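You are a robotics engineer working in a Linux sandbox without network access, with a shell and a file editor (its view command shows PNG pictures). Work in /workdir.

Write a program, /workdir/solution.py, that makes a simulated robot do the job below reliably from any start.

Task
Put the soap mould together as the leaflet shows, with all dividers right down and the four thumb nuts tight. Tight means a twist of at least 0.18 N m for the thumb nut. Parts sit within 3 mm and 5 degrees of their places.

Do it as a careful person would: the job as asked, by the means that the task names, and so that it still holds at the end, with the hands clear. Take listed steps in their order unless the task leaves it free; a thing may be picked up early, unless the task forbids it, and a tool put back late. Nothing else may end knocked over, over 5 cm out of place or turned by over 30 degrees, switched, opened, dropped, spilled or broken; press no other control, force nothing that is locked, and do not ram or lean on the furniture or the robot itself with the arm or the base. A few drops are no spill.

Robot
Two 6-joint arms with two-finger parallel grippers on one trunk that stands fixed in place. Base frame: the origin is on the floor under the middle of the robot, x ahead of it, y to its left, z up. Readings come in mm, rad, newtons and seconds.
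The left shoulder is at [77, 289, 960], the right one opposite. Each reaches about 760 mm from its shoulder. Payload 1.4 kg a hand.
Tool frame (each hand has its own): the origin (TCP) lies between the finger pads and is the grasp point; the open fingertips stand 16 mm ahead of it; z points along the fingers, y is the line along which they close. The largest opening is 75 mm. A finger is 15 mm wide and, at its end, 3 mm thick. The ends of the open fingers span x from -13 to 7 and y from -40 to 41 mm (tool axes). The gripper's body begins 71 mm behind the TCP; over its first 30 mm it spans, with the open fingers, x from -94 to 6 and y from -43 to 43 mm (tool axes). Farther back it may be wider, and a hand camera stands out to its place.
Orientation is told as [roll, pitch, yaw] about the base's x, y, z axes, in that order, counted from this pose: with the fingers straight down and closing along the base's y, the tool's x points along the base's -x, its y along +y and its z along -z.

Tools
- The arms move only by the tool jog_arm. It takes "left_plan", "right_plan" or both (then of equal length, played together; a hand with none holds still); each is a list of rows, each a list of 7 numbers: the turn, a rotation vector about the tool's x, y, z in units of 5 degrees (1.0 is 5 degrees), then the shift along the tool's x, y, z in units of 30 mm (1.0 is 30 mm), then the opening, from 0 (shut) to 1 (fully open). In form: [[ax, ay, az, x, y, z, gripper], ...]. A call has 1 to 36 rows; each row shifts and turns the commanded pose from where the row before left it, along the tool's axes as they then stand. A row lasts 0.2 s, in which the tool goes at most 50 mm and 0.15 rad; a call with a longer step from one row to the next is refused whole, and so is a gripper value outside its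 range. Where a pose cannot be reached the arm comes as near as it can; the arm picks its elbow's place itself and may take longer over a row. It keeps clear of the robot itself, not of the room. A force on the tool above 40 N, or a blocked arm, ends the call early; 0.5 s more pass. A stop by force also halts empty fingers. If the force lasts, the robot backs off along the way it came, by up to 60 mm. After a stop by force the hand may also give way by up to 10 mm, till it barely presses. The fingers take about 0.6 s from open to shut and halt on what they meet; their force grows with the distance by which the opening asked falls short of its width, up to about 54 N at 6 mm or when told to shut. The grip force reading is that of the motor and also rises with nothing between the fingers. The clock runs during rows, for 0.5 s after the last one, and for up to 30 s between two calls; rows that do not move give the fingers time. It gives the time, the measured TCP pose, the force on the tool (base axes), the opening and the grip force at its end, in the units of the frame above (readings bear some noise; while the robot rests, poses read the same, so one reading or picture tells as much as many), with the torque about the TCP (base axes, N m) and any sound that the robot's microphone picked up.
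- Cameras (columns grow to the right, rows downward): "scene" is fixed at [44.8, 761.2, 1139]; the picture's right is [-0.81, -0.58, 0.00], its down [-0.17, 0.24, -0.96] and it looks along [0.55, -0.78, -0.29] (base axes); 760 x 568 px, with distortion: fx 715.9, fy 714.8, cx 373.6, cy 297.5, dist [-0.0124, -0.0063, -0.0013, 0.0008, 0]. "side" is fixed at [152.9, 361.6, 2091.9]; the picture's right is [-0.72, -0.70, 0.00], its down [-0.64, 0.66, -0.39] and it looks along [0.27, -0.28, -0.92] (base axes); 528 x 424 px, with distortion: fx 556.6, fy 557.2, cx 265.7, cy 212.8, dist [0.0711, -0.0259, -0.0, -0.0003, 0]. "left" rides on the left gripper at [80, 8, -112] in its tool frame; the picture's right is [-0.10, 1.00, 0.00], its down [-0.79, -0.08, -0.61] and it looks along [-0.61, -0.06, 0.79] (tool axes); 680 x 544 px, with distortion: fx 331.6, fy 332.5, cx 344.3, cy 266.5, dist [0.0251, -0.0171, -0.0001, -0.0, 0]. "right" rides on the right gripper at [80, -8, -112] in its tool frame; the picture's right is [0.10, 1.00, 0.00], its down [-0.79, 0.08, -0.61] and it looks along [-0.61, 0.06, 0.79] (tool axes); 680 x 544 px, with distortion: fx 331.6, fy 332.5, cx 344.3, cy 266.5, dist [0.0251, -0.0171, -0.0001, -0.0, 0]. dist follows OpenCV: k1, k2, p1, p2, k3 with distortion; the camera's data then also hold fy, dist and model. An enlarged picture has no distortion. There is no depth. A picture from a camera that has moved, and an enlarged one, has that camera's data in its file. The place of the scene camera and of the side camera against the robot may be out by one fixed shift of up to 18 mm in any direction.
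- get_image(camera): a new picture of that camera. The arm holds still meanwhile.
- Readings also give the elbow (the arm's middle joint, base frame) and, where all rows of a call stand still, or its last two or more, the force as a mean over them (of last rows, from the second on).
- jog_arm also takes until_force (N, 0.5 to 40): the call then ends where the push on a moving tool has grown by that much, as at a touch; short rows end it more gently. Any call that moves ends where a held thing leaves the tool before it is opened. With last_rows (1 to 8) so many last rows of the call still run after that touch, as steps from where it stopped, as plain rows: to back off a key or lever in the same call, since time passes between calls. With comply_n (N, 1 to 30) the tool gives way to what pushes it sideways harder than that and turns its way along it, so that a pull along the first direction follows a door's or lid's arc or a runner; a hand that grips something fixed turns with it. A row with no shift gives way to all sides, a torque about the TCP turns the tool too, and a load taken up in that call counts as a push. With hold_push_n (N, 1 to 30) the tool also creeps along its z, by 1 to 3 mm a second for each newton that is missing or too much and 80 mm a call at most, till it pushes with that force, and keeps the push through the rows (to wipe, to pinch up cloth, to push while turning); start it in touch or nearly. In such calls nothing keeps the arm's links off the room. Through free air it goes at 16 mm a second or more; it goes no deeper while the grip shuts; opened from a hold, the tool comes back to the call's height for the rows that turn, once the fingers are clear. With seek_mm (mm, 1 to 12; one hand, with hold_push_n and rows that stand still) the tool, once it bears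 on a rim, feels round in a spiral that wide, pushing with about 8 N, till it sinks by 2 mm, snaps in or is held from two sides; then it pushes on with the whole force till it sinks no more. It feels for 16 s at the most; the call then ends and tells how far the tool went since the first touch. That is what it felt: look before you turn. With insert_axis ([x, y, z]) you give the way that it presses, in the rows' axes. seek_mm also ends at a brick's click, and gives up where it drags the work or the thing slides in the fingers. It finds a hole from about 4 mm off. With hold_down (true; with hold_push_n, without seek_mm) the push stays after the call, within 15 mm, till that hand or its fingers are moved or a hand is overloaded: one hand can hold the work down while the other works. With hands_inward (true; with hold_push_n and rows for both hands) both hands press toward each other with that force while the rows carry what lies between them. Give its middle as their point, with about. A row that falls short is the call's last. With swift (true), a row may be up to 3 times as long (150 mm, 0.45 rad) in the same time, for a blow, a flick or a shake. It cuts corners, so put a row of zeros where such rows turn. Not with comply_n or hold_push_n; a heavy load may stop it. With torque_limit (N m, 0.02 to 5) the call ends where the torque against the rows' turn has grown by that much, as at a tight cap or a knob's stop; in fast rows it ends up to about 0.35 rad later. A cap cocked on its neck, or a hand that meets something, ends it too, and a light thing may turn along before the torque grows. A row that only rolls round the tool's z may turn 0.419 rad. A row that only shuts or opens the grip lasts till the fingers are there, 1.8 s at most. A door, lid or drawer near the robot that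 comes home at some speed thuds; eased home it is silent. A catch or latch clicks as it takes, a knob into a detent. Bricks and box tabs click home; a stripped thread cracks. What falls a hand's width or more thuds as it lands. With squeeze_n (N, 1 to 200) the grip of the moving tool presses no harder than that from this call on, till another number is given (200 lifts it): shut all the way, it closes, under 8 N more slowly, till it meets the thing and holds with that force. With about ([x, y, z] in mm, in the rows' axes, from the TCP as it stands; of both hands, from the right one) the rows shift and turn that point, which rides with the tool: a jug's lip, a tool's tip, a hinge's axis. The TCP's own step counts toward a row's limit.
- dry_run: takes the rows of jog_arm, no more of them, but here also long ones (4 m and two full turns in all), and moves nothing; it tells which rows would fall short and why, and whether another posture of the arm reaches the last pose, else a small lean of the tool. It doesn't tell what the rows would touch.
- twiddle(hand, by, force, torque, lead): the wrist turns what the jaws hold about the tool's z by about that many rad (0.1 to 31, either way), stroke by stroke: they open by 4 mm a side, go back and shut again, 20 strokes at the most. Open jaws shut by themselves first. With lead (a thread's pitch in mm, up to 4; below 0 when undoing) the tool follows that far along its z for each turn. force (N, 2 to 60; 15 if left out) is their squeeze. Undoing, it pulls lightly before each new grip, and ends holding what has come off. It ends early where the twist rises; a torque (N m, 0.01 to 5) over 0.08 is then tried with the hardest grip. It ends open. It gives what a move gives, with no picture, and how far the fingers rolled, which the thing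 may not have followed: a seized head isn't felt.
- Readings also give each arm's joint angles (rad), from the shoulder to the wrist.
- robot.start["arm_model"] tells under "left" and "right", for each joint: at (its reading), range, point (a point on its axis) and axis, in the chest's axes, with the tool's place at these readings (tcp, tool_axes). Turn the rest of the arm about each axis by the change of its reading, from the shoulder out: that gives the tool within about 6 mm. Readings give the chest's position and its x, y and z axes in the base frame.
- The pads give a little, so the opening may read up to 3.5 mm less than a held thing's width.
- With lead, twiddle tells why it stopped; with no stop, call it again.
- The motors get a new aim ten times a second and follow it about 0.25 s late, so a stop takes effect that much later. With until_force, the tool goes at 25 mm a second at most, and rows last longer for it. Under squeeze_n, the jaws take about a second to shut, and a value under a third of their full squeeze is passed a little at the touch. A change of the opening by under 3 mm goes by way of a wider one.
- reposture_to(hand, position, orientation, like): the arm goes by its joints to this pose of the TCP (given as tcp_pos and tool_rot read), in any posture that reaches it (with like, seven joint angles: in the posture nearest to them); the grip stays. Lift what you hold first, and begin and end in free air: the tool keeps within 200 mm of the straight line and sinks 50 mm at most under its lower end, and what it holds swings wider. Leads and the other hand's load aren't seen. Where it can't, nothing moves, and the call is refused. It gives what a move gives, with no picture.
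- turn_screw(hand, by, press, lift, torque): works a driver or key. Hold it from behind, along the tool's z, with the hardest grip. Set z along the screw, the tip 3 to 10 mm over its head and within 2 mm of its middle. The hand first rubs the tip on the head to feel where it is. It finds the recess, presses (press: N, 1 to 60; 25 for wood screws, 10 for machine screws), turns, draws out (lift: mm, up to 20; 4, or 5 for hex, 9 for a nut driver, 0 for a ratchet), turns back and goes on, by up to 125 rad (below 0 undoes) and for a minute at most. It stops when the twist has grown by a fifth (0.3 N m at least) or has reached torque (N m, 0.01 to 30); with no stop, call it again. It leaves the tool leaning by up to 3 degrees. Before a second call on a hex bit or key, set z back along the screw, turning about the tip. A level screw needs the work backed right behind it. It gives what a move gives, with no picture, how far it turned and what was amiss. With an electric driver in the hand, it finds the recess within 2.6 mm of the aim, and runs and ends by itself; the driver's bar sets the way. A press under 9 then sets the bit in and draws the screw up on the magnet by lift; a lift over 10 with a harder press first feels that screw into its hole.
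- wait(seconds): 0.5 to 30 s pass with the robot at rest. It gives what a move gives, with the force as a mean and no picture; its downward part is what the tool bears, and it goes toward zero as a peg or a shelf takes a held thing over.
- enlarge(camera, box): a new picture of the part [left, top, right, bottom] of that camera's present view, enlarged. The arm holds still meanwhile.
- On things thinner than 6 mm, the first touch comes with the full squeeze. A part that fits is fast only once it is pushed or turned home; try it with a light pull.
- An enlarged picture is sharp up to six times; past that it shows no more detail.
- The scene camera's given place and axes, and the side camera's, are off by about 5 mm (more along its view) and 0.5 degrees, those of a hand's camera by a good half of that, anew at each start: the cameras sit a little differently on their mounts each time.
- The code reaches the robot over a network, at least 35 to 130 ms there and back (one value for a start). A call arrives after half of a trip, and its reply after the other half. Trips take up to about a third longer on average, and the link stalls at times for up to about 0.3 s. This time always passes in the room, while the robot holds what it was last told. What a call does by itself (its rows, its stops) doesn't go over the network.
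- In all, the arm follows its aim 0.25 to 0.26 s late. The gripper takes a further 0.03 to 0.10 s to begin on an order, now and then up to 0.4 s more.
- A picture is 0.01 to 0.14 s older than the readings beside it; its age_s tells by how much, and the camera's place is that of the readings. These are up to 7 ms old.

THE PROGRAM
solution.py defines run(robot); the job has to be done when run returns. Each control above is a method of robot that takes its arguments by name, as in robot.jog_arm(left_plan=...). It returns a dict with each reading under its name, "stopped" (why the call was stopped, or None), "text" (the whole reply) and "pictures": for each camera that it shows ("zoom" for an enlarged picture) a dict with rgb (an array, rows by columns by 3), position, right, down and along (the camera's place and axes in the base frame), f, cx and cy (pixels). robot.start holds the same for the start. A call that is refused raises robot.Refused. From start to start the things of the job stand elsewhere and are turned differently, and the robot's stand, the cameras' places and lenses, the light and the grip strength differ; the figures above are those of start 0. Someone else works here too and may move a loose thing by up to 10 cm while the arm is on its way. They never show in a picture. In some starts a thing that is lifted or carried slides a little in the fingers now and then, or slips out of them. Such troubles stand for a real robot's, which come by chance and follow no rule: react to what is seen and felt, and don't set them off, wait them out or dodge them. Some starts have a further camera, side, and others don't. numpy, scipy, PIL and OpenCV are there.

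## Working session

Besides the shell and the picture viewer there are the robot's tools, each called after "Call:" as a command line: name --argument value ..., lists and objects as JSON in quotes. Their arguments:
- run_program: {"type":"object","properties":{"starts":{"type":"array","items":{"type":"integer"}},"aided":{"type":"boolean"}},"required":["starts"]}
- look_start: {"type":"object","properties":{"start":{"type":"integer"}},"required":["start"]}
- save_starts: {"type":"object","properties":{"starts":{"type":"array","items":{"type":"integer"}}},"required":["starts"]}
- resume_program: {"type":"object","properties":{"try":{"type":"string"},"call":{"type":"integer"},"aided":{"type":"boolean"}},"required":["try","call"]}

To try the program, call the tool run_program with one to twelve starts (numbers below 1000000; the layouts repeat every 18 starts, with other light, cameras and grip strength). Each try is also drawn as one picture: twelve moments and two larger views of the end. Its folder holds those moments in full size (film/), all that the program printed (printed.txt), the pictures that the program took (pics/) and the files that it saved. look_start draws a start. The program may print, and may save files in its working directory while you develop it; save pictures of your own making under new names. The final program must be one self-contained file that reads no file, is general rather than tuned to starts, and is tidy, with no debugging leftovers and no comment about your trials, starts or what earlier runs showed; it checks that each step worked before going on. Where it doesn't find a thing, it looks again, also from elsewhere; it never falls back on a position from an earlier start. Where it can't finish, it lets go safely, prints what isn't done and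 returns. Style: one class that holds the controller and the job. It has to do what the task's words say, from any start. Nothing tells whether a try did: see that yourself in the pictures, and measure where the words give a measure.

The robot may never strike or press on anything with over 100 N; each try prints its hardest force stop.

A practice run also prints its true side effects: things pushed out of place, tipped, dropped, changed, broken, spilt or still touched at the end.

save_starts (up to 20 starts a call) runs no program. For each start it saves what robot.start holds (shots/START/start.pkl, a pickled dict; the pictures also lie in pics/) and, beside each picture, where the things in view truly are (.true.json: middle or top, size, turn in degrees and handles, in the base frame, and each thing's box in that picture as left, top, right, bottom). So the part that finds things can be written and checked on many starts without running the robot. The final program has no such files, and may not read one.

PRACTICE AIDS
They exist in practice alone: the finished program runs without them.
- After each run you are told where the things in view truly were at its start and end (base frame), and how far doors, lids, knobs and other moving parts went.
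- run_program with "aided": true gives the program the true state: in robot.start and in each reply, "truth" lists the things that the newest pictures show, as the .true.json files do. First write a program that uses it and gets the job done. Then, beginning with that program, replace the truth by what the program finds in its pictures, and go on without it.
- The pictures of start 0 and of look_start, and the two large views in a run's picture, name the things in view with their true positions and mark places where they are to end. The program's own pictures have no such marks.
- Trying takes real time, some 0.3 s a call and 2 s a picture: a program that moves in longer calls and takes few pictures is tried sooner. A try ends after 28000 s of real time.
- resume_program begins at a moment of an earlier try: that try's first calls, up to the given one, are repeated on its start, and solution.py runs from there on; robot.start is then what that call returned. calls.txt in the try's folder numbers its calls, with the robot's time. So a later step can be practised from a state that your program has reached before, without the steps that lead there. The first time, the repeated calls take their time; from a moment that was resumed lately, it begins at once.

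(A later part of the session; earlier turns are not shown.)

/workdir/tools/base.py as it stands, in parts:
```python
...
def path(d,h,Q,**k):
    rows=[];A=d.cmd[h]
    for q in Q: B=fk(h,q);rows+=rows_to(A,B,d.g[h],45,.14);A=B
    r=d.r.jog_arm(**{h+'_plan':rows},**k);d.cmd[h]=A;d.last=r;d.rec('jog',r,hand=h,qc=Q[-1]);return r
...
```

```bash
cd /workdir && cat src/85_handling.py src/86_fitting.py
```

```text
    # ------------------------------------------------------------------------ picking up and putting down

    def confirm(self, arm, part):
        """Looks whether a part still lies as it did; if not, it is searched for in the same picture."""
        pose, nut = self.pose(part), part.name == 'nut'
        self.loosen(part, [2, 2, 1, 0.05, 0.05, 0] if nut else [0.7, 0.7, 0.2, 0.01, 0.003, 0.01])
        view = self.look(arm, pose[:3, 3] + corners((-45, -45, 0), (45, 45, 0)) if nut else None)
        share, count = self.reconsider(part, view) if nut else view.seen[part]
        if share < 0.55 or count < 10:
            part.known = False
            self.find_part(part, [self.look(arm)], True)
            raise Setback('the %s is not where it was' % part.name)
        part.doubted = False
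        if self.pose(part)[:3, 2] @ pose[:3, 2] < 0.9:
            raise Setback('the %s lies otherwise than it seemed to' % part.name)

    def reconsider(self, nut, view):
        """Tries every way in which a nut may rest on a close view; gives how well the best agrees."""
        pose = self.pose(nut)
        floor = self.floor(pose[:3, 3])[0]
        trials = [self.trial(nut, [view], each) for each in [pose, *resting('nut', *pose[:2, 3], floor)]]
        self.note('reconsider', np.array([trial.merit for trial in trials]), np.array([np.degrees(np.arccos(trial.pose[2, 2])) for trial in trials]).astype(int))
        best = max(trials, key=lambda trial: trial.merit)
        if best.merit < trials[0].merit + 0.03 or best.pose[:3, 2] @ trials[0].pose[:3, 2] > 0.97:
            best = trials[0]
        self.restart(nut, best.pose)
        if best.pose[2, 2] > 0.99 and abs(best.pose[2, 3] - floor - 8.5) < 4:
            level = frame([*best.pose[:2, 3], floor + 8.5], turn(Z, heading(best.pose)))
            self.impose(nut, None, level, [9, 9, 0.4, 0.01, 0.01, 1])
        nut.evidence = 99
        return self.agreement(self.fit([view], [nut]), nut)

    def in_hand(self, arm, pose, slide, swivel):
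        """Sets the held part's pose, which the pads fix but for a slide and a turn between them."""
        part, closing = arm.holding, np.eye(3)[abs(pose[1, :3]).argmax()]
        spread = np.r_[np.where(closing, 0.5, slide), np.where(closing, swivel, 0.02)]
        if part.name == 'nut':
            spread = np.r_[[min(slide, 2)] * 3, swivel, swivel, 0.001]
        self.put(part, arm, arm.T @ pose, spread)

    def check_hold(self, arm):
        if abs(arm.width - arm.take.width) > (3 if arm.take.width < 8 else 4.5):
            raise Setback('the %s has slipped' % arm.holding.name)

    def racked(self, part):
        pegs = carry(inverse(self.pose(part)) @ self.pose(self.board), [(x, y, 10) for x, y in PEGS])
        return self.pose(part)[2, 2] ** 2 > 0.9 and box_distance(pegs, part.shape.bounds[None]) < 9

    def unrack(self, arm, pose):
        """Frees a bar held askew, which would jam if lifted: raises one end, then draws it out."""
        part, cloud, start = arm.holding, self.obstacles(arm, [self.board]), arm.T
        length, _, height = part.shape.size
        ways = []
        for along in (pose[:3, 0], -pose[:3, 0]):
            heel = frame(pose[:3, 3] - length / 2 * along - height / 2 * Z)
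            tilted = heel @ frame(rotation=turn(np.cross(along, Z), 0.19)) @ inverse(heel) @ start
            drawn = shifted(tilted, 62 * along)
            gap = self.clearance(drawn, arm.width, cloud, (part.shape, inverse(start) @ shifted(pose, 8 * Z)))
            ways.append((self.strain(arm, tilted, drawn, shifted(drawn, 30 * Z)) - min(gap, 5), tilted, drawn))
        _, tilted, drawn = min(ways, key=lambda way: way[0])
        self.line(arm, tilted, 6)
        self.line(arm, drawn, 8)

    def grasp(self, take, goal, squeeze=200, askew=0.0):
        """Goes in from a hover, shuts the fingers and tells whether they met the part."""
        arm = take.arm
        self.line(arm, goal, 8, learn=0.6)
        self.grip(arm, 0, squeeze)
        self.note('gripped', arm.width, step_between(goal, arm.T))
        if not max(-4.5, 2 - take.width) < arm.width - take.width < 3 + 30 * askew:
            self.withdraw(arm, take.opening)
            return False
        arm.holding, arm.take = take.part, take
        self.in_hand(arm, inverse(take.hold), 2.5, 0.05)
        return True

    def pick(self, take):
        arm, part = take.arm, take.part
        self.park(self.other(arm))
        arm.opening = take.opening
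        self.travel(arm, self.pose(part) @ take.on_part @ frame(-45 * Z))
        self.confirm(arm, part)
        pose, jammed = self.pose(part), take.roll and self.racked(part)
        if not self.grasp(take, pose @ take.on_part, 5 if jammed else 200, abs(take.roll)):
            part.known = False
            raise Setback('the hand missed the %s' % part.name)
        rise, part.place, part.done = 36 if part.place is None else 66, None, False
        if jammed:
            self.unrack(arm, pose)
        self.rise(arm, rise)
        if jammed:
            self.grip(arm, 0, 200)
        self.loosen(self.ground, [1, 1, 0, 0, 0, 0.002])
        self.check_hold(arm)

    def rise(self, arm, height):
        """Lifts the hand, drawing it in as far as the arm's reach asks for."""
        inward = unit((arm.links[0] - arm.T[:3, 3]) * [1, 1, 0])
        goals = [shifted(arm.T, height * (Z + share * inward)) for share in (0, 0.3, 0.7, 1.5)]
        self.line(arm, next((goal for goal in goals if self.strain(arm, goal) < np.inf), goals[0]), 12)

    def withdraw(self, arm, opening):
        arm.holding = None
        self.grip(arm, min(opening, OPENING))
        self.line(arm, arm.T @ frame(-45 * Z), 14)

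    def set_down(self, arm, spot, opening):
        part = arm.holding
        self.travel(arm, shifted(spot, 28 * Z) @ inverse(part.T))
        self.check_hold(arm)
        self.line(arm, shifted(spot, -2 * Z) @ inverse(part.T), 7)
        pose = frame([*self.pose(part)[:2, 3], spot[2, 3]], spot[:3, :3])
        self.put(part, self.ground, pose, [4, 2, 0.5, 0.01, 0.01, 0.03])
        self.withdraw(arm, opening)
        self.confirm(arm, part)

    def hand_over(self, giver, pose, take):
        """Offers the held part at a pose in the air, where the other hand takes it."""
        part, taker = giver.holding, take.arm
        self.travel(giver, pose @ inverse(part.T))
        taker.opening = take.opening
        self.travel(taker, self.pose(part) @ take.hold @ frame(-50 * Z))
        self.check_hold(giver)
        self.in_hand(giver, part.T, 4, 0.07)
        share, count = self.look(taker, parts=[part]).seen[part]
        self.look(giver, parts=[part])
        self.save('offer')
        if share < 0.45 or count < 8 or not self.grasp(take, self.pose(part) @ take.hold):
            raise Setback('the %s could not be handed over' % part.name)
        self.withdraw(giver, giver.width + 12)
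        self.park(giver)
        self.check_hold(taker)

    # ------------------------------------------------------------------------ fitting a part

    def watch(self, arm, point):
        """Posts a free hand so that its camera sees a point past the working hand."""
        cloud = self.obstacles(arm)
        cloud = np.vstack([cloud, cloud[cloud[:, 2] > BOARD + 80] - 45 * Z])
        for away, lean, azimuth in itertools.product((150, 190, 240, 300), (0.6, 0.8, 1.0), (0.8, 1.05, 1.3)):
            pose = frame(point, turn(Z, -arm.side * azimuth) @ turn(Y, -lean) @ DOWN) @ frame(-away * Z)
            if self.strain(arm, pose) < 1 and self.clearance(pose, 0, cloud) > 20:
                arm.opening = 0
                self.travel(arm, pose)
                return [arm]
        return []

    def feet(self, part, pose):
        """The two ends of a part's lower edge."""
        length, _, height = part.shape.size
        return carry(pose, [(way * (length / 2 - 3), 0, -height / 2) for way in (1, -1)])

    def target(self, part):
        """Where a part has to go, given where the parts that guide it truly stand on the base."""
        guides = [other for other in self.kit if other.done and other.name == GUIDES.get(part.name)]
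        feet = self.feet(part, part.place)
        for guide in guides:
            near = np.linalg.norm(feet - guide.place[:3, 3], axis=1).argmin()
            feet[near] = carry(guide.T @ inverse(guide.place), feet[near])
        along = feet[0] - feet[1]
        return self.pose(self.base) @ frame([*feet.mean(0)[:2], part.place[2, 3]],
                                            turn(Z, np.arctan2(along[1], along[0])))

    def offsets(self, part):
        """How far each foot is from its place: along the part, across it and upward."""
        target = self.target(part)
        return (self.feet(part, self.pose(part)) - self.feet(part, target)) @ target[:3, :3]

    def poised(self, part, step, aside=np.zeros(3)):
        """The hand's pose at a stage of the held part's way in, a little aside as given."""
        length, _, height = part.shape.size
        rotation = turn(Z, (aside[1] - aside[2]) / length) @ turn(Y, (step.lifts[1] - step.lifts[0]) / length)
        sole = frame((step.along + aside[0], aside[1:].mean(), step.lifts.mean() - height / 2), rotation)
        return self.target(part) @ sole @ frame(height / 2 * Z) @ inverse(part.T)

    def lower(self, arm, step, speeds, aside=np.zeros(3), **options):
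        """Takes the held part to a stage; gives its offsets by the readings."""
        part = arm.holding
        self.follow({arm: self.descent(arm, self.poised(part, step, aside), *speeds)}, **options)
        self.note('lowered', step.lifts, aside, self.offsets(part).round(1).tolist())
        self.check_hold(arm)
        return self.offsets(part)

    def mould(self):
        """The base and all that is on it, after allowing for a shift by a touch."""
        parts = [part for part in self.kit if part.known and part.parent is self.base]
        self.loosen(self.base, [0.3, 0.3, 0, 0, 0, 0.002])
        for part in parts:
            self.loosen(part, np.multiply([0.1, 0.1, 0.02, 0.001, 0, 0.0005], part.name != 'nut'))
        return [self.base, *parts]

    def examine(self, part, eyes):
        """Looks at a part and the mould with the given hands; tells how well the part is borne out."""
        reach = part.shape.corners * (5 if part.name == 'nut' else 1.2)
        bounds = np.vstack([carry(pose, reach) for pose in (self.pose(part), self.target(part))])
        if part.name != 'nut':
            bounds = np.vstack([bounds, carry(self.pose(self.base), self.base.shape.corners)])
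        views = [self.photograph(eye, bounds) for eye in eyes]
        self.interpret(views, [*{part: 0, **dict.fromkeys(self.mould())}])
        self.note('seen', self.offsets(part).round(1).tolist(), step_between(inverse(part.parent.take.hold) if part.parent in self.arms else part.place, part.T))
        self.check_mould([view.seen for view in views])
        return max(view.seen[part][0] for view in views)

    def inspect(self, arm, eyes, slide=0.6, swivel=0.02):
        """Gives the held part's offsets, allowing for a slide and a swivel in the fingers."""
        part = arm.holding
        self.check_hold(arm)
        self.in_hand(arm, part.T, slide, swivel)
        if self.examine(part, eyes) < 0.45:
            arm.take.direct = False
            raise Setback('the %s has turned in the fingers' % part.name)
        return self.offsets(part)

    def check_mould(self, seen):
        marks = np.array([mark for each in seen for part, mark in each.items()
                          if self.base in (part, part.parent)])
        if marks[:, 0] @ marks[:, 1] < 0.4 * marks[:, 1].sum():
            self.base.known = False
            raise Setback('the base is not where it was')

    @staticmethod
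    def chance_at(step, errors):
        """How likely a part passes a stage with these errors."""
        return 0.5 - 0.5 * np.tanh((np.linalg.norm(errors * step.matters, axis=-1) - 1.3) / 0.7)

    def best_aside(self, step, weights):
        """Where to aim, given how likely each of the pictures' possible errors is by now."""
        mean = -weights @ BIASES / weights.sum()
        asides = np.where(step.matters > 0, np.vstack([mean, -BIASES[:150]]), mean)
        return asides[(self.chance_at(step, asides[:, None] + BIASES) @ weights).argmax()]

    def feel_way(self, arm, eyes):
        """Lowers the held part stage by stage; where it catches, lifts it and tries a little aside."""
        part, weights = arm.holding, np.ones(len(BIASES))
        for back, step in zip(STAGES[part.name], STAGES[part.name][1:]):
            entering, enough = step.lifts < step.gate, step.gate - (2 if part.name == 'nut' else 3)
            for attempt in itertools.count():
                aside = self.best_aside(step, weights)
                if attempt:
                    self.lower(arm, back, (3, 3), aside + attempt / 3 * step.along * X)
                offsets = self.lower(arm, step, (1.7, 1.3), aside + attempt / 3 * step.along * X)
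                if attempt or offsets[entering, 2].max() > step.gate - 4.2:
                    offsets = self.inspect(arm, eyes)
                entered = offsets[entering, 2].max() < enough and abs(offsets[:, :2]).max() < 4.5
                chances = self.chance_at(step, BIASES + [offsets[0, 0], *offsets[:, 1]])
                weights *= 0.1 + (chances if entered else 1 - chances)
                if entered:
                    break
                self.save('caught')
                if attempt == 6:
                    raise Setback('the %s does not go in' % part.name)
                if attempt == 1 and len(eyes) == 1:
                    eyes += self.watch(self.other(arm), self.pose(part)[:3, 3])

    def engage(self, arm, place, goal):
        """Brings the held part over its place and into its guides; gives the hands that watch."""
        part, first = arm.holding, STAGES[arm.holding.name][0]
        turned = inverse(goal) @ self.pose(self.base) @ place
        self.attach(part, arm, turned)
        part.place, arm.take.hold = place, inverse(turned) @ arm.take.hold
        self.travel(arm, shifted(self.poised(part, first), 19 * Z))
        focus = self.target(part)[:3, 3] + (first.gate + 10) * Z
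        eyes = [arm] + (self.watch(self.other(arm), focus) if part.name != 'nut' else [])
        self.inspect(arm, eyes, 4, 0.07)
        self.lower(arm, first, (4, 1.2), learn=0.8)
        self.inspect(arm, eyes, 0.6, 0.01)
        self.feel_way(arm, eyes)
        return eyes

    def seat(self, arm, eyes):
        """Presses the held bar right down, lets go of it and checks how it sits."""
        part = arm.holding
        outward = self.pose(self.base)[:3, :3] @ (unit(part.place[:3, 3] * [1, 1, 0]) + X * (part.name != 'end'))
        if self.lower(arm, stage(0, (16, 16)), (5, 4))[:, 2].max() > 23:
            raise Setback('the %s sticks' % part.name)
        for depth in (-5, -12):
            offsets = self.lower(arm, stage(0, (depth, depth)), (6, 2),
                                 force=1.2 * outward * (part.name != 'short divider'))
            if offsets[:, 2].max() < 1.8 or self.inspect(arm, eyes)[:, 2].max() < 1.8:
                break
        self.attach(part, self.base)
        self.withdraw(arm, arm.take.width + 14)
        self.loosen(part, [0.7, 0.7, 0.7, 0.01, 0.007, 0.007])
        part.done = any(self.examine(part, some) > 0.5 and self.sits(part) for some in ([arm], eyes))
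        if not part.done:
            raise Setback('the %s does not sit right' % part.name)
        self.impose(part, self.base, part.place, [0.6, 0.6, 0.2, 0.008, 0.002, 0.005])

    def sits(self, part):
        """Whether a bar is right down between its guides, which leave it no room to be off."""
        offsets, step = self.offsets(part), step_between(part.place, part.T)
        return offsets[:, 2].max() < 2 and abs(offsets).max() < 3.5 and np.linalg.norm(step[3:]) < 0.1
```

```bash
cd /workdir && cat src/87_nuts.py src/90_job.py
```

```text
    # ------------------------------------------------------------------------ the nuts

    def stroke_angles(self, arm, seat, tools):
        """For holds of a nut on its seat: the turns about the stud, and which of them a stroke spans."""
        outward = seat[:3, 3] - arm.links[0]
        middle = np.arctan2(outward[1], outward[0]) - heading(seat) - np.arctan2(-tools[:, 1, 0], -tools[:, 0, 0])
        angles = middle[:, None] + np.linspace(2.1, -2.1, 43)
        turns = np.tile(np.eye(4), (*angles.shape, 1, 1))
        turns[..., :3, :3] = Rotation.from_rotvec(angles.reshape(-1, 1) * Z).as_matrix().reshape(*angles.shape, 3, 3)
        poses = seat @ turns @ tools[:, None]
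        free = self.strain(arm, poses, shifted(poses, 12 * Z)) < 1.1
        free[:, 21] &= self.reach(arm, poses[:, 21], 45) < 1.1
        return angles, np.c_[np.cumprod(free[:, 21::-1], 1)[:, :0:-1], np.cumprod(free[:, 21:], 1)] > 0

    def screwing_costs(self, arm, place, tools):
        seat = self.pose(self.base) @ place
        angles, spanned = self.stroke_angles(arm, seat, tools)
        costs = np.where(spanned.sum(1) > 14, 30 / (spanned.sum(1) + 1), np.inf)
        return costs, np.array([seat @ frame(rotation=turn(Z, angle)) for angle in angles[:, 21]])

    @staticmethod
    def lift_of(nut):
        return nut.T[2, 3] - nut.place[2, 3]

    def swing(self, arm, nut, hold, start, end, speed, sinking=0.0, **options):
        """Works the fingers, then turns the hand about a nut from one angle to another."""
        seat = self.pose(self.base) @ nut.place @ frame(self.lift_of(nut) * Z)
        count = abs(end - start) / speed
        shares = np.interp(np.linspace(0, count + 2, int(count) + 4)[1:], [0, 1.5, count + 0.5, count + 2],
                           [0, 0.5, max(count - 0.5, 0.5), max(count, 1)]) / max(count, 1)
        poses = [seat @ frame(-share * sinking * Z, turn(Z, start + share * (end - start))) @ hold
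                 for share in shares]
        self.follow({arm: [self.joints(arm, pose) for pose in poses]}, pause=True, **options)

    def look_at_nut(self, arm, nut):
        """Measures how high a nut is on its stud."""
        seat = self.pose(self.base) @ nut.place
        self.put(nut, self.base, shifted(seat, self.lift_of(nut) * Z), [0.3, 0.3, 2, 0.02, 0.02, 0.001])
        self.loosen(self.base, [1.5, 1.5, 0, 0, 0, 0.008])
        seen = self.look(arm, carry(seat, corners((-60, -60, -40), (60, 60, 45))), self.mould()).seen
        self.note('nut', self.lift_of(nut), seen[nut], self.pose(self.base)[:2, 3], heading(self.pose(self.base)))
        if seen[nut][0] < 0.4 or self.lift_of(nut) > 7.5:
            nut.known, nut.place = False, None
            raise Setback('the nut is not on its stud')

    def torque(self, arm):
        """The clockwise torque that the resting hand reads, friction included."""
        self.send({arm: [arm.aim] * 3})
        return self.reply[arm.name + '_wrist_torque'][2]

    def tighten(self, arm, nut, hold, angle):
        """Turns a seated nut on with a firm grip; tells whether it came to resist enough."""
        self.swing(arm, nut, hold, angle + 0.3, angle, 0.1)
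        friction, twist = self.torque(arm), 0
        arm.opening = 0
        self.send({arm: [arm.aim]}, squeeze_n=200)
        for step in range(16):
            pose, points, axes = chain(arm.side, arm.aim)
            about = carry(pose, self.relative(nut, arm)[:3, 3])
            rates = np.linalg.solve(jacobian(points, axes, about), np.r_[0, 0, 0, -Z])
            arm_aim = arm.aim + np.clip((TIGHT - twist) / 7, 0.008, 0.04) * rates
            self.send({arm: [arm_aim] * 4})
            twist = self.reply[arm.name + '_wrist_torque'][2] - friction
            self.note('tighten', round(friction, 2), round(twist, 2), arm.width, round(heading(self.relative(arm, self.base) @ inverse(hold)), 3), (1000 * (arm.aim - arm.q)).round())
            if twist > TIGHT - 0.01 or step > 3 and twist < 0.06:
                break
        self.grip(arm, 0)
        self.grip(arm, NUT_OPENING)
        return twist > TIGHT - (0.01 if step < 15 else 0.06)

    def screw(self, arm, nut):
        """Runs a nut down its stud with a grip so light that it slips at the seat, then tightens it."""
        holds, seat = HOLDS['nut'], self.pose(self.base) @ nut.place
        endings = self.endings(nut, nut.place)[arm]
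        if endings.min() == np.inf:
            raise Setback('the stud is out of reach')
        hold = holds.tools[endings.argmin()]
        angles, spanned = self.stroke_angles(arm, seat, hold[None])
        first, last = angles[spanned][[0, -1]]
        middle, sinking = np.clip(angles[0, 21], last + 0.6, first - 0.3), (first - last) / (2 * np.pi)
        angle = middle + wrapped(heading(inverse(seat) @ arm.T @ inverse(hold)) - middle)
        squeeze = 8
        for _ in range(8):
            before = self.lift_of(nut)
            for _ in range(int(np.clip(before / sinking + 1.4, 1, 6))):
                arm.opening = NUT_OPENING
                self.swing(arm, nut, hold, angle, first, 0.38, swift=True)
                arm.opening, angle, sunk = 0, last, np.clip(self.lift_of(nut), 0, sinking)
                self.swing(arm, nut, hold, first, last, 0.36, sunk, swift=True, squeeze_n=squeeze,
                           force=-1.5 * (before > 5) * Z)
                self.note('stroke', arm.width, self.reply[arm.name + '_wrist_torque'][2], (self.relative(arm, self.base) @ inverse(hold))[:3, 3] - nut.T[:3, 3])
                nut.T = shifted(nut.T, -sunk * Z)
            arm.opening, angle = NUT_OPENING, middle + 0.3
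            self.swing(arm, nut, hold, last, angle, 0.3, swift=True)
            self.regain(arm)
            self.look_at_nut(arm, nut)
            stalled = self.lift_of(nut) > before - 0.25
            if self.lift_of(nut) < (2.5 if stalled else 0.4):
                nut.done = self.tighten(arm, nut, hold, middle)
                angle = middle + wrapped(heading(inverse(seat) @ arm.T @ inverse(hold)) - middle)
                if nut.done:
                    break
            squeeze = 14 if stalled else 8
        self.withdraw(arm, NUT_OPENING)
        if not nut.done:
            raise Setback('a nut does not get tight')

    def return_to_nut(self, nut):
        """Brings a hand down around a nut that is on its stud already; gives that hand."""
        endings = self.endings(nut, nut.place)
        arm = min(self.arms, key=lambda arm: endings[arm].min())
        hold = HOLDS['nut'].tools[endings[arm].argmin()]
        turned = inverse(self.pose(self.base)) @ self.screwing_costs(arm, nut.place, hold[None])[1][0]
        self.park(self.other(arm))
        arm.opening = NUT_OPENING + 6
        self.travel(arm, shifted(self.pose(self.base) @ turned, 40 * Z) @ hold)
        self.look_at_nut(arm, nut)
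        self.line(arm, shifted(self.pose(self.base) @ turned, self.lift_of(nut) * Z) @ hold, 8)
        return arm

    # ------------------------------------------------------------------------ the job

    def install(self, arm, place, goal):
        part = arm.holding
        watchers = self.engage(arm, place, goal)
        if part.name != 'nut':
            return self.seat(arm, watchers)
        self.park(self.other(arm))
        self.attach(part, self.base)
        arm.holding = None
        self.grip(arm, NUT_OPENING)
        self.save('onstud')
        self.screw(arm, part)

    def deliver(self, arm, place):
        """Brings the held part to its place, or to where it can be taken with a better hold."""
        part, take = arm.holding, arm.take
        take.hold = inverse(part.T)
        cost, goal = self.placing_costs(arm, part, place, take.hold[None])
        if take.direct and cost[0] < np.inf:
            return self.install(arm, place, goal[0])
        self.park(self.other(arm))
        part.place, endings = None, self.endings(part, place)
        stop = self.stopover(take, self.spots(part), endings)
        if stop:
            return self.set_down(arm, *stop[1:])
        meeting = self.meeting(take, endings)
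        if meeting:
            return self.hand_over(arm, *meeting[1:])
        self.put_back(arm)

    def put_back(self, arm):
        """Lays the held part on a free spot, or where it came from, and lets go."""
        part, cloud = arm.holding, self.obstacles(arm, other_arm=False)
        self.park(self.other(arm))
        spots, hold = self.spots(part), inverse(part.T)
        if arm.take.origin is not None:
            spots = np.vstack([spots, arm.take.origin[None]])
        for index in cheapest(self.reach(arm, spots @ hold, 30), 60):
            opening = self.opening_for(spots[index] @ hold, arm.width, cloud)
            if opening:
                return self.set_down(arm, spots[index], opening)
        raise Setback('there is no room for the %s' % part.name)

    def next_place(self):
        """The kind of part that the leaflet asks for next and its place, or None."""
        for kind, places in PLACES.items():
            free = [place for place in places if not any(part.done and part.place is place for part in self.kit)]
            if free:
                return kind, min(free, key=lambda place: carry(self.pose(self.base), place[:3, 3]) @ [-0.1, 1, 0])
        return None

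    def search(self, kind):
        """Looks again, each time from other outlooks, for whatever is missing or in doubt."""
        for part in self.kit:
            if part.doubted and not part.done:
                part.known = part.doubted = False
        self.survey(SEARCHES[self.searches % len(SEARCHES)], kind == 'nut')
        self.searches += 1
        self.show()

    def advance(self):
        """Does the next thing that the job asks for; tells whether there was one."""
        if self.next_place() is None:
            return False
        kind, place = self.next_place()
        parts = [part for part in self.kit if part.name == kind and part.known and not part.done]
        missing = [part for part in self.kit if not part.done and (part.doubted or not part.known)
                   and (part.name != 'nut' or kind == 'nut')]
        holder = next((arm for arm in self.arms if arm.holding), None)
        started = [part for part in parts if kind == 'nut' and part.place is not None]
        if holder and self.base.known and holder.holding.name == kind:
            self.deliver(holder, place)
        elif holder:
            self.put_back(holder)
        elif not (self.base.known and self.board.known and parts) or missing and self.searches < 1 + (kind == 'end'):
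            if self.searches > 5:
                raise Setback('the %s cannot be found' % (kind if self.board.known else 'base'))
            self.search(kind)
        elif self.base_astray():
            self.draw_base()
        elif started:
            self.screw(self.return_to_nut(started[0]), started[0])
        else:
            take = self.plan(parts, place)
            if take is None:
                for part in parts:
                    part.doubted, self.searches = True, 0
                raise Setback('the %s cannot be reached' % kind)
            self.note('plan', kind, take.arm, take.direct, round(take.cost, 1), take.roll, (take.hold @ [0, 0, 8, 1])[:3], np.arcsin(take.hold[0, 2]))
            self.pick(take)
            self.searches = 0
        return True

    def recover(self):
        """Gets the hands free of the work after a setback, and notes what they have lost."""
        self.drop_views()
        for arm in self.arms:
            part = arm.holding
            if part and abs(arm.width - arm.take.width) > 3:
                self.restart(part, self.pose(part))
                part.known, part.place, arm.holding = False, None, None
            if not arm.holding and arm.opening == 0 and arm.width > 2:
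                self.grip(arm, min(arm.width + 12, OPENING))
            if arm.T[2, 3] < BOARD + 120:
                self.rise(arm, min(60, BOARD + 130 - arm.T[2, 3]))

    def run(self):
        setbacks = 0
        while setbacks < PATIENCE:
            try:
                if not self.advance():
                    break
                self.save('step')
            except (Setback, self.robot.Refused) as setback:
                print('Setback:', setback)
                self.note('SETBACK', setback)
                setbacks += 1
                with contextlib.suppress(Setback, self.robot.Refused):
                    self.recover()
                self.save('setback')
        self.finish()

    def finish(self):
        """Lets go of everything, takes the hands away and tells what isn't done."""
        for arm in self.arms:
            with contextlib.suppress(Setback, self.robot.Refused):
                if arm.holding:
                    self.put_back(arm)
        with contextlib.suppress(Setback, self.robot.Refused):
            self.recover()
            self.park(*self.arms)
        undone = [part.name for part in self.kit if not part.done]
        print('Not in place: ' + ', '.join(undone) if undone else 'The mould is assembled and its nuts are tight.')


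def run(robot):
    MouldAssembler(robot).run()
```

```bash
cd /workdir && cat > tools/wall.py <<'EOF'
import sys,glob,os,re
for r in sys.argv[1:]:
    d='runs/%s_start%s'%tuple(r.split('_'))
    T={}
    for l in open(d+'/log.txt'):
        m=re.match(r'(\d+) ([\d.]+) ',l)
        if m: T[int(m[1])]=float(m[2])
    fs=sorted(glob.glob(d+'/state*.pkl'));t0=None;prev=None
    out=[]
    for f in fs:
        n=int(f[-8:-4]);w=os.path.getmtime(f);t=T[max(k for k in T if k<=n)]
        if t0 is None:t0=w;prev=(n,w,t);continue
        if t-prev[2]>60:
            out.append('%d:%.0f/%.0f(%.2f)'%(n,w-t0,t,(t-prev[2])/max(w-prev[1],1e-3)));prev=(n,w,t)
    print(r,' '.join(out))
EOF
python3 tools/wall.py 020_1 020_5 018_0 018_2 018_14; ls runs; head -c 1500 runs/020_start1/calls.txt; ls -la --time-style=full-iso runs/020_start1 | head -12
```

```text
020_1 32:95/79(0.67) 81:310/156(0.36) 112:454/230(0.52) 141:576/296(0.54) 172:715/360(0.45) 200:854/432(0.52) 237:1048/518(0.44) 301:1469/679(0.38) 357:1782/821(0.46) 390:1911/893(0.55) 447:2262/1045(0.43) 520:2660/1230(0.47)
020_5 31:97/78(0.65) 69:282/152(0.40) 102:425/232(0.56) 136:549/301(0.56) 168:683/376(0.56) 205:861/454(0.44) 233:999/523(0.50) 260:1132/585(0.47) 294:1361/650(0.28) 382:1858/848(0.40) 438:2175/994(0.46) 571:2830/1284(0.44) 643:3256/1492(0.49)
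018_0 31:90/82(0.74) 65:227/144(0.45) 91:346/214(0.59) 176:542/279(0.33) 263:726/346(0.37) 326:874/414(0.46) 358:1046/487(0.42) 381:1215/555(0.40) 411:1346/628(0.56) 443:1474/698(0.54) 474:1611/786(0.64) 508:1737/858(0.58) 542:1867/936(0.60) 572:1980/1011(0.67) 607:2125/1096(0.58)
018_2 31:94/85(0.73) 76:305/166(0.39) 144:520/234(0.31) 197:664/301(0.47) 245:835/374(0.43) 269:942/436(0.58) 303:1106/503(0.41)
018_14 31:87/83(0.73) 62:242/162(0.51) 104:417/238(0.44) 141:564/319(0.55) 200:742/389(0.39) 236:864/450(0.51) 281:1027/518(0.41) 333:1222/583(0.34) 386:1395/648(0.38) 438:1565/712(0.37) 484:1716/776(0.43) 539:1906/843(0.35) 581:2084/924(0.45)
002_start0
003_start0
004_start0
004_start14
004_start6
005_start14
006_start14
007_start14
008_start0
008_start4
009_start0
009_start1
009_start10
009_start11
009_start2
009_start3
009_start4
009_start5
009_start6
009_start7
009_start8
009_start9
010_start12
010_start13
010_start14
010_start15
010_start16
010_start17
011_start0
012_start0
013_start1
014_start1
015_start1
016_start1
017_start1
018_start0
018_start14
018_start2
019_start1
020_start1
020_start5
1 2.2 s jog_arm
2 2.3 s enlarge
3 3.2 s enlarge
4 6.8 s jog_arm
5 6.9 s enlarge
6 7.0 s enlarge
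7 12.6 s jog_arm
8 12.7 s enlarge
9 12.8 s enlarge
10 15.4 s jog_arm
11 15.4 s enlarge
12 15.6 s enlarge
13 39.5 s jog_arm
14 39.6 s enlarge
15 45.1 s jog_arm
16 45.2 s enlarge
17 47.8 s jog_arm
18 50.1 s jog_arm
19 53.0 s jog_arm
20 55.5 s jog_arm
21 57.0 s jog_arm
22 58.0 s jog_arm
23 59.6 s jog_arm
24 59.7 s enlarge
25 60.1 s enlarge
26 64.5 s jog_arm
27 72.3 s jog_arm
28 73.1 s jog_arm
29 73.2 s enlarge
30 76.1 s jog_arm
31 77.1 s jog_arm
32 79.1 s jog_arm
33 86.4 s jog_arm
34 91.2 s jog_arm
35 91.3 s enlarge
36 91.4 s enlarge
37 94.3 s jog_arm
38 94.4 s enlarge
39 94.5 s enlarge
40 97.7 s jog_arm
41 97.8 s enlarge
42 97.9 s enlarge
43 100.1 s jog_arm
44 103.3 s jog_arm
45 103.4 s enlarge
46 103.5 s enlarge
47 105.7 s jog_arm
48 108.7 s jog_arm
49 108.8 s enlarge
50 108.8 s enlarge
51 111.1 s jog_arm
52 114.1 s jog_arm
53 114.2 s enlarge
54 114.2 s enlarge
55 116.5 s jog_arm
56 119.7 s jog_arm
57 119.8 s enlarge
58 119.8 s enlarge
59 122.1 s jog_arm
60 125.3 s jog_arm
61 125.3 s enlarge
62 125.4 s enlarge
63 127.7 s jog_arm
64 130.7 s jog_arm
65 130.7 s enlarge
66 130.8 s enlarge
67 132.8 s jog_arm
68 134.2 s jog_arm
69 137.5 s jog_arm
70 137.6 s enlarge
71 137.7 s enlarge
72 140.7 s jog_arm
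73 140.7 s enlarge
74 140.8 s enlarge
75 145.1 s jog_arm
76 147.7 s jog_arm
77 150.1 s jog_arm
78 152.5 s jog_arm
79 153.5 s jog_arm
80 155.5 s jog_arm
81 155.6 s enlarge
82 160.6 s jog_armtotal 19852
drwxr-xr-x  4 agent agent    4096 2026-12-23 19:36:01.720803415 +0000 .
drwxr-xr-x 43 agent agent    4096 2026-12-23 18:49:28.908669901 +0000 ..
-rw-r--r--  1 agent agent   10431 1970-01-01 00:00:00.000000000 +0000 calls.txt
drwxr-xr-x  2 agent agent    4096 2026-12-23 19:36:01.688803414 +0000 film
-rw-r--r--  1 agent agent 1408216 1970-01-01 00:00:00.000000000 +0000 film.png
-rw-r--r--  1 agent agent  289674 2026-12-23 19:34:46.512799820 +0000 follows.pkl
-rw-r--r--  1 agent agent   55488 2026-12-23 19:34:52.872800124 +0000 log.txt
-rw-r--r--  1 agent agent   67000 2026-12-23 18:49:44.204670633 +0000 o0005_l.jpg
-rw-r--r--  1 agent agent   75411 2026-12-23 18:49:45.697554511 +0000 o0006_r.jpg
-rw-r--r--  1 agent agent   61899 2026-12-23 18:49:55.627687348 +0000 o0008_l.jpg
-rw-r--r--  1 agent agent   64907 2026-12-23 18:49:58.019593632 +0000 o0009_r.jpg
```

```bash
cd /workdir && cat tools/sumlog.py tools/rep.py tools/t9.py tools/t7.py | cut -c1-240
```

```text
import sys,glob,re
for r in sys.argv[1:]:
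    d=glob.glob('/workdir/runs/'+r.replace('_','_start'))[0];print('==',r);caught=0;t0=0;looks=0;strokes=0;tw=[];rel=''
    for l in open(d+'/log.txt'):
        w=l.split()
        if len(w)<3: continue
        if w[1]=='saved':
            caught+=w[2]=='caught'
            if w[2] in('step','setback'):
                print('   %s t=%.0f (+%.0f) caught %d looks %d'%(w[0],t,t-t0,caught,looks),'strokes %d'%strokes if strokes else '',tw or '',rel);t0=t;caught=looks=strokes=0;tw=[];rel=''
            continue
        try: t=float(w[1])
        except ValueError: 
            if w[0]=='!!': print(l.strip()[:150])
            continue
        looks+=w[2]=='look';strokes+=w[2]=='stroke'
        if w[2]=='seen': rel=l[l.index('[['):l.index(']]')+2]
        if w[2]=='tighten': tw=[w[3],w[4]]
        if w[2] in('plan','SETBACK','found'): print(re.sub(r'(\.\d\d)\d+',r'\1',' '.join(w))[:130])
# offline access to a dev run: states and pictures by call number
import sys,os;sys.path.insert(0,'/workdir/tools')
from off import *
import core
_src=open('/workdir/dev/common.py').read().replace("open('log.txt','w')","sys.stdout")
exec(_src)
def rundir(r): return r if '/' in r else glob.glob('/workdir/runs/'+r.replace('_','_start'))[0]
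_maps={}
def picture(r,n):
    d=rundir(r)
    if d not in _maps:
        calls=[int(l.split()[0]) for l in open(d+'/calls.txt') if 'enlarge' in l]
        fs=sorted(glob.glob(d+'/pics/*zoom.png'),key=lambda f:int(os.path.basename(f).split('_')[0]))
        _maps[d]=dict(zip(calls[-len(fs):],fs))
    return pic(_maps[d][n])
class Quiet(Dev):
    def note(self,*a): pass
    def save(self,*a): pass
def load(r,n,cls=Quiet):
    return cls.load(Record(start={'time_s':0},Refused=KeyError),rundir(r)+'/state%04d.pkl'%n)
def states(r): return sorted(int(f[-8:-4]) for f in glob.glob(rundir(r)+'/state*.pkl'))
def reading_camera(p):
    return frame(p['position'],Rotation.from_matrix(np.array([p['right'],p['down'],p['along']]).T).as_matrix())
def whose(a,p):
    return min(a.arms,key=lambda arm:np.linalg.norm(a.pose(arm.camera)[:3,3]-p['position']))
from t7 import *
MouldAssembler.note=lambda *a:None
def desc(take):
    T=take.hold;pad=T@[0,0,8,1]
    return '%s x%.0f z%.0f lean%.0f roll%.0f op%.0f c%.1f'%(take.arm.name[0],pad[0],abs(pad[2]),np.degrees(np.arcsin(T[0,2])),np.degrees(take.roll),take.opening,take.cost)
def ready(s):
    a=world(s);a.put(a.base,a.ground,a.base_ways()[0][-1],np.ones(6));return a
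if __name__=='__main__':
  for s in map(int,sys.argv[1:]):
    a=ready(s);print('== layout',s,a.pose(a.base)[:2,3])
    for kind,places in PLACES.items():
        if kind=='nut' and not hasattr(a,'screwing_costs'): continue
        for place in places:
            t=time.time();out=[]
            for leg in range(4):
                parts=[p for p in a.kit if p.name==kind and not p.done];take=a.plan(parts,place)
                if take is None: out.append('NONE');p=parts[0];break
                out.append(desc(take));p=take.part
                if take.direct: break
                st=a.stopover(take,a.spots(p),a.endings(p,place))
                if st is None:
                    c,pose,t2=a.meeting(take,a.endings(p,place));t2.roll=0;t2.cost=c;out.append('HAND %s %s'%(pose[:3,3].round(),desc(t2)))
                    if t2.direct: break
                    take=t2;st=a.stopover(take,a.spots(p),a.endings(p,place))
                a.put(p,a.ground,st[1],np.ones(6));out.append('@%s'%st[1][:3,3].round())
            a.put(p,a.base,a.pose(a.base)@place,np.ones(6));p.done=True
            print('  ',kind,(a.pose(a.base)@place)[:2,3].round(),' | '.join(out),'%.1fs'%(time.time()-t),flush=True)
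from off import *
def world(s):
    robot,S=survey(s);a=MouldAssembler(robot);tr=truth(s);left=list(a.parts)
    for k,T,tilt in tr:
        p=[p for p in left if p.name==k][0];left.remove(p);a.put(p,a.ground,T@frame(rotation=turn(X,np.radians(tilt)*(tilt>8))),np.ones(6));p.known=True
    return a
if __name__=='__main__':
  for s in range(18):
    a=world(s);t=time.time();clouds={arm:a.obstacles(arm,[a.base],False) for arm in a.arms}
    for n,poses in enumerate(a.base_ways()):
        ways=[[a.stud_way(arm,st,poses,clouds[arm]) for st in STUDS] for arm in a.arms]
        pairs=[(l,r) for l,r in itertools.product(*ways) if l and r and min(x[1,3]-y[1,3] for x,y in zip(l.tools,r.tools))>150]
        if pairs: break
    cloud=np.vstack([carry(a.pose(p),p.shape.skin) for p in a.parts if p is not a.base])
    print(s,n,a.pose(a.base)[:2,3],poses[-1][:2,3],'%.0f'%np.degrees(wrapped(heading(poses[-1])-heading(a.pose(a.base)))),[(l.cost.round(2),r.cost.round(2)) for l,r in pairs],'gap %.0f'%min(box_distance(carry(inverse(p),cloud),np.array([[(-
```

```bash
cd /workdir && awk '$1>=32 && $1<=82' runs/020_start1/log.txt | cut -c1-200 | sed 's/  */ /g'
```

```text
32 79.1 go r 6 [ 0 5 -4 -3 2 -1] [ 0 -18 -14 32 0 0] [ 1.2 -0.6 -1.1]
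32 saved step
33 86.4 go r 24 [-4 -5 2 -4 0 -8] [ 275 206 -196 -65 -26 -372] [ 1.5 -1.5 1.5]
34 91.2 go l 20 [ -1 2 7 -14 -6 -4] [ 281 60 207 -586 -155 -76] [-0. -0.5 -0.8]
36 91.2 look right en 0.95/106 ba 0.97/277
36 91.2 look left en 0.83/165 ba 0.97/192
36 91.2 seen [[1.8, -1.6, 75.6], [2.0, -0.2, 84.1]] [ 2.17 -0.09 -1.58 -0.01 -0. -0. ]
37 94.3 go r 9 [ 3 -2 -4 4 -2 1] [ 0 4 13 -17 0 0] [-0.7 1.7 2.1]
37 94.3 lowered [58.5 67.5] [0. 0. 0.] [[-0.6, -0.5, 56.8], [-0.4, -0.7, 65.8]]
39 94.3 look right en 0.95/105 ba 0.98/266
39 94.3 look left en 0.83/179 ba 0.95/193
39 94.3 seen [[-0.4, 0.1, 57.0], [-0.2, -0.3, 65.5]] [ 2.32 -0.1 -1.59 -0.01 -0. -0. ]
40 97.7 go r 11 [-1 5 5 -5 -3 1] [ 0 6 13 -19 0 0] [-0.7 -0.6 -3.5]
40 97.7 lowered [43.5 52.5] [-0.01 0.03 0.05] [[0.5, 0.9, 47.5], [0.7, 0.5, 55.3]]
42 97.7 look right en 0.96/106 ba 0.98/255
42 97.7 look left en 0.83/177 ba 0.98/189
42 97.7 seen [[0.4, 0.9, 47.6], [0.6, 0.4, 55.5]] [ 2.2 -0.13 -1.49 -0.01 -0. -0. ]
42 saved caught
43 100.1 go r 6 [-1 0 2 -8 -3 -2] [ 0 -4 -9 13 0 0] [ 1.3 0.6 -0.3]
43 100.1 lowered [58.5 67.5] [-0.26 -0.34 -0.1 ] [[-2.3, -1.3, 56.8], [-2.1, -1.0, 66.8]]
44 103.3 go r 12 [ -1 -1 11 -12 -1 0] [ 0 6 12 -18 0 0] [-0. -0.4 -2. ]
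44 103.3 lowered [43.5 52.5] [-0.26 -0.34 -0.1 ] [[-0.2, -0.0, 47.2], [0.1, 0.1, 55.9]]
46 103.3 look right en 0.95/106 ba 0.98/255
46 103.3 look left en 0.81/179 ba 0.98/188
46 103.3 seen [[-0.1, 0.2, 46.9], [0.1, 0.1, 55.6]] [ 2.34 -0.06 -1.62 -0.01 -0. -0. ]
46 saved caught
47 105.7 go r 6 [-1 2 -7 3 -1 2] [ 0 -4 -10 13 0 0] [1.1 0.6 0.9]
47 105.7 lowered [58.5 67.5] [-0.24 -1.02 -0.12] [[-2.2, -1.4, 55.8], [-1.9, -1.1, 65.3]]
48 108.7 go r 11 [ -2 0 9 -10 0 -1] [ 0 6 12 -18 0 0] [ 0.1 -1.3 -2.4]
48 108.7 lowered [43.5 52.5] [-0.24 -1.02 -0.12] [[0.1, 0.0, 47.7], [0.3, 0.8, 56.1]]
50 108.7 look right en 0.95/105 ba 0.98/255
50 108.7 look left en 0.82/177 ba 0.97/190
50 108.7 seen [[0.0, 0.1, 48.0], [0.2, 0.6, 56.4]] [ 2.23 -0.11 -1.47 -0.01 -0. -0. ]
50 saved caught
51 111.1 go r 6 [ 0 -2 1 -7 -1 3] [ 0 -3 -9 12 0 0] [1.4 1.1 0.8]
51 111.1 lowered [58.5 67.5] [-0.25 -1.37 -0.11] [[-2.9, -2.0, 55.5], [-2.6, -1.5, 66.0]]
52 114.1 go r 11 [ -1 -4 14 -12 1 -3] [ 0 6 12 -18 0 0] [-0.7 -1.1 -1.9]
52 114.1 lowered [43.5 52.5] [-0.25 -1.37 -0.11] [[0.5, -0.3, 47.1], [0.7, 1.2, 55.8]]
54 114.1 look right en 0.95/107 ba 0.97/254
54 114.1 look left en 0.82/178 ba 0.98/191
54 114.1 seen [[0.3, -0.3, 46.7], [0.5, 1.2, 55.5]] [ 2.07 -0.13 -1.53 -0.01 -0. -0. ]
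54 saved caught
55 116.5 go r 6 [-1 -3 5 -7 -2 0] [ 0 -4 -10 14 0 0] [ 0.5 -0.1 -0. ]
55 116.5 lowered [58.5 67.5] [-0.53 -1.35 -0.03] [[-1.7, -1.5, 56.6], [-1.5, -0.3, 66.4]]
56 119.7 go r 12 [-1 4 4 0 0 -2] [ 0 6 12 -17 0 0] [-1.1 -1.2 -2.5]
56 119.7 lowered [43.5 52.5] [-0.53 -1.35 -0.03] [[1.0, 0.0, 48.3], [1.1, 1.5, 55.5]]
58 119.7 look right en 0.95/106 ba 0.97/255
58 119.7 look left en 0.83/177 ba 0.98/194
58 119.7 seen [[1.4, 0.0, 48.7], [1.5, 1.6, 55.7]] [ 2.28 -0.09 -1.51 -0.01 -0. -0. ]
58 saved caught
59 122.1 go r 6 [ -3 -2 8 -10 0 -1] [ 0 -3 -9 12 0 0] [ 0.9 -1.1 -1. ]
59 122.1 lowered [58.5 67.5] [-0.75 -1.34 -0.03] [[-1.9, -1.5, 57.6], [-1.6, -0.1, 67.5]]
60 125.3 go r 12 [-3 2 8 -5 1 -3] [ 0 6 13 -19 0 0] [-0.3 -2.1 -2.7]
60 125.3 lowered [43.5 52.5] [-0.75 -1.34 -0.03] [[0.3, 0.2, 48.1], [0.4, 1.6, 56.0]]
62 125.3 look right en 0.96/105 ba 0.98/254
62 125.3 look left en 0.83/177 ba 0.98/195
62 125.3 seen [[0.3, -0.4, 48.1], [0.5, 1.2, 56.1]] [ 2.24 -0.1 -1.49 -0.01 -0. -0. ]
62 saved caught
63 127.7 go r 6 [-1 -1 1 -4 0 -3] [ 0 -3 -9 12 0 0] [0.8 0.1 0.4]
63 127.7 lowered [58.5 67.5] [-1.73 -0.29 0.04] [[-3.2, -1.1, 56.1], [-3.0, -0.1, 66.1]]
64 130.7 go r 11 [ 0 -5 23 -16 1 -3] [ 0 6 12 -18 0 0] [-2.3 -1.6 -3.6]
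64 130.7 lowered [43.5 52.5] [-1.73 -0.29 0.04] [[0.7, 1.4, 48.9], [0.9, 2.2, 57.1]]
66 130.7 look right en 0.95/105 ba 0.97/256
66 130.7 look left en 0.83/177 ba 0.98/197
66 130.7 seen [[0.7, 1.0, 48.8], [0.9, 2.1, 56.9]] [ 2.26 -0.09 -1.55 -0.01 -0. -0. ]
66 saved caught
66 130.7 SETBACK the end does not go in
67 132.8 go r 5 [ 0 3 -7 3 0 -2] [ 0 -7 -24 30 0 0] [0.8 0.4 0.7]
67 saved setback
68 134.2 go r 3 [ 2 4 -3 2 0 -3] [ 0 -1 -5 6 0 -2] [-0.4 0.6 -1. ]
69 137.5 go l 12 [ 2 2 -7 7 -2 -3] [ -19 80 -192 225 -49 -121] [-0.2 -1.2 1.2]
71 137.5 look right en 0.92/106 ba 0.99/288
71 137.5 look left en 0.75/164 ba 0.98/199
71 137.5 seen [[-0.6, 0.7, 79.4], [-0.4, 0.6, 87.9]] [ 0.08 0.04 -0.09 0. -0. 0. ]
72 140.7 go r 10 [ -1 -2 16 -12 0 -3] [ 0 5 14 -18 0 0] [-1.3 -1.4 -3.3]
72 140.7 lowered [58.5 67.5] [0. 0. 0.] [[1.3, 1.7, 64.1], [1.5, 2.0, 72.0]]
74 140.7 look right en 0.91/105 ba 0.98/274
74 140.7 look left en 0.81/176 ba 0.98/198
74 140.7 seen [[1.2, 1.8, 64.0], [1.4, 1.8, 72.1]] [ 0.03 0.01 -0.05 0. 0. 0. ]
75 145.1 go r 16 [-2 2 -1 3 0 -2] [ 0 8 19 -27 0 0] [-0.2 -1. -0.7]
75 145.1 lowered [43.5 52.5] [-0.01 0.03 0.05] [[0.1, 1.0, 44.5], [0.2, 1.1, 52.7]]
76 147.7 go r 9 [-3 5 -7 7 -6 -2] [ 0 4 8 -12 0 0] [ 0.1 -0.4 -0.5]
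76 147.7 lowered [35.5 43.5] [0.02 0.41 0.26] [[0.5, -0.5, 36.7], [0.6, -0.2, 43.2]]
77 150.1 go r 8 [-1 2 0 2 -1 -1] [ 0 13 14 -26 0 0] [-0.5 -0.5 -0.8]
77 150.1 lowered [16 16] [0. 0. 0.] [[0.3, 0.3, 16.3], [0.3, 0.2, 16.0]]
78 152.5 go r 8 [ 2 7 6 -19 -2 0] [ 0 9 7 -16 0 0] [ 0.5 2. -4.2]
78 152.5 lowered [-5 -5] [0. 0. 0.] [[-1.2, -1.1, -0.5], [-1.2, -1.1, 0.2]]
80 155.5 go r 6 [-1 5 -1 -2 -4 -6] [ 3 -22 -10 32 0 3] [ 0.3 0.3 -1.5]
81 155.5 look right ba 0.97/292
81 155.5 seen [[-0.9, -1.2, 0.2], [-0.9, -1.1, 0.2]] [-0.87 -1.12 0.2 -0. 0. -0. ]
81 saved step
81 155.5 plan end right False 2.6 0.0 [ 0. -0. -7.] -0.8377580409572782
82 160.6 go l 17 [-3 -1 1 2 -1 -4] [-279 -162 8 354 228 230] [-0.9 0.6 0.1]
```

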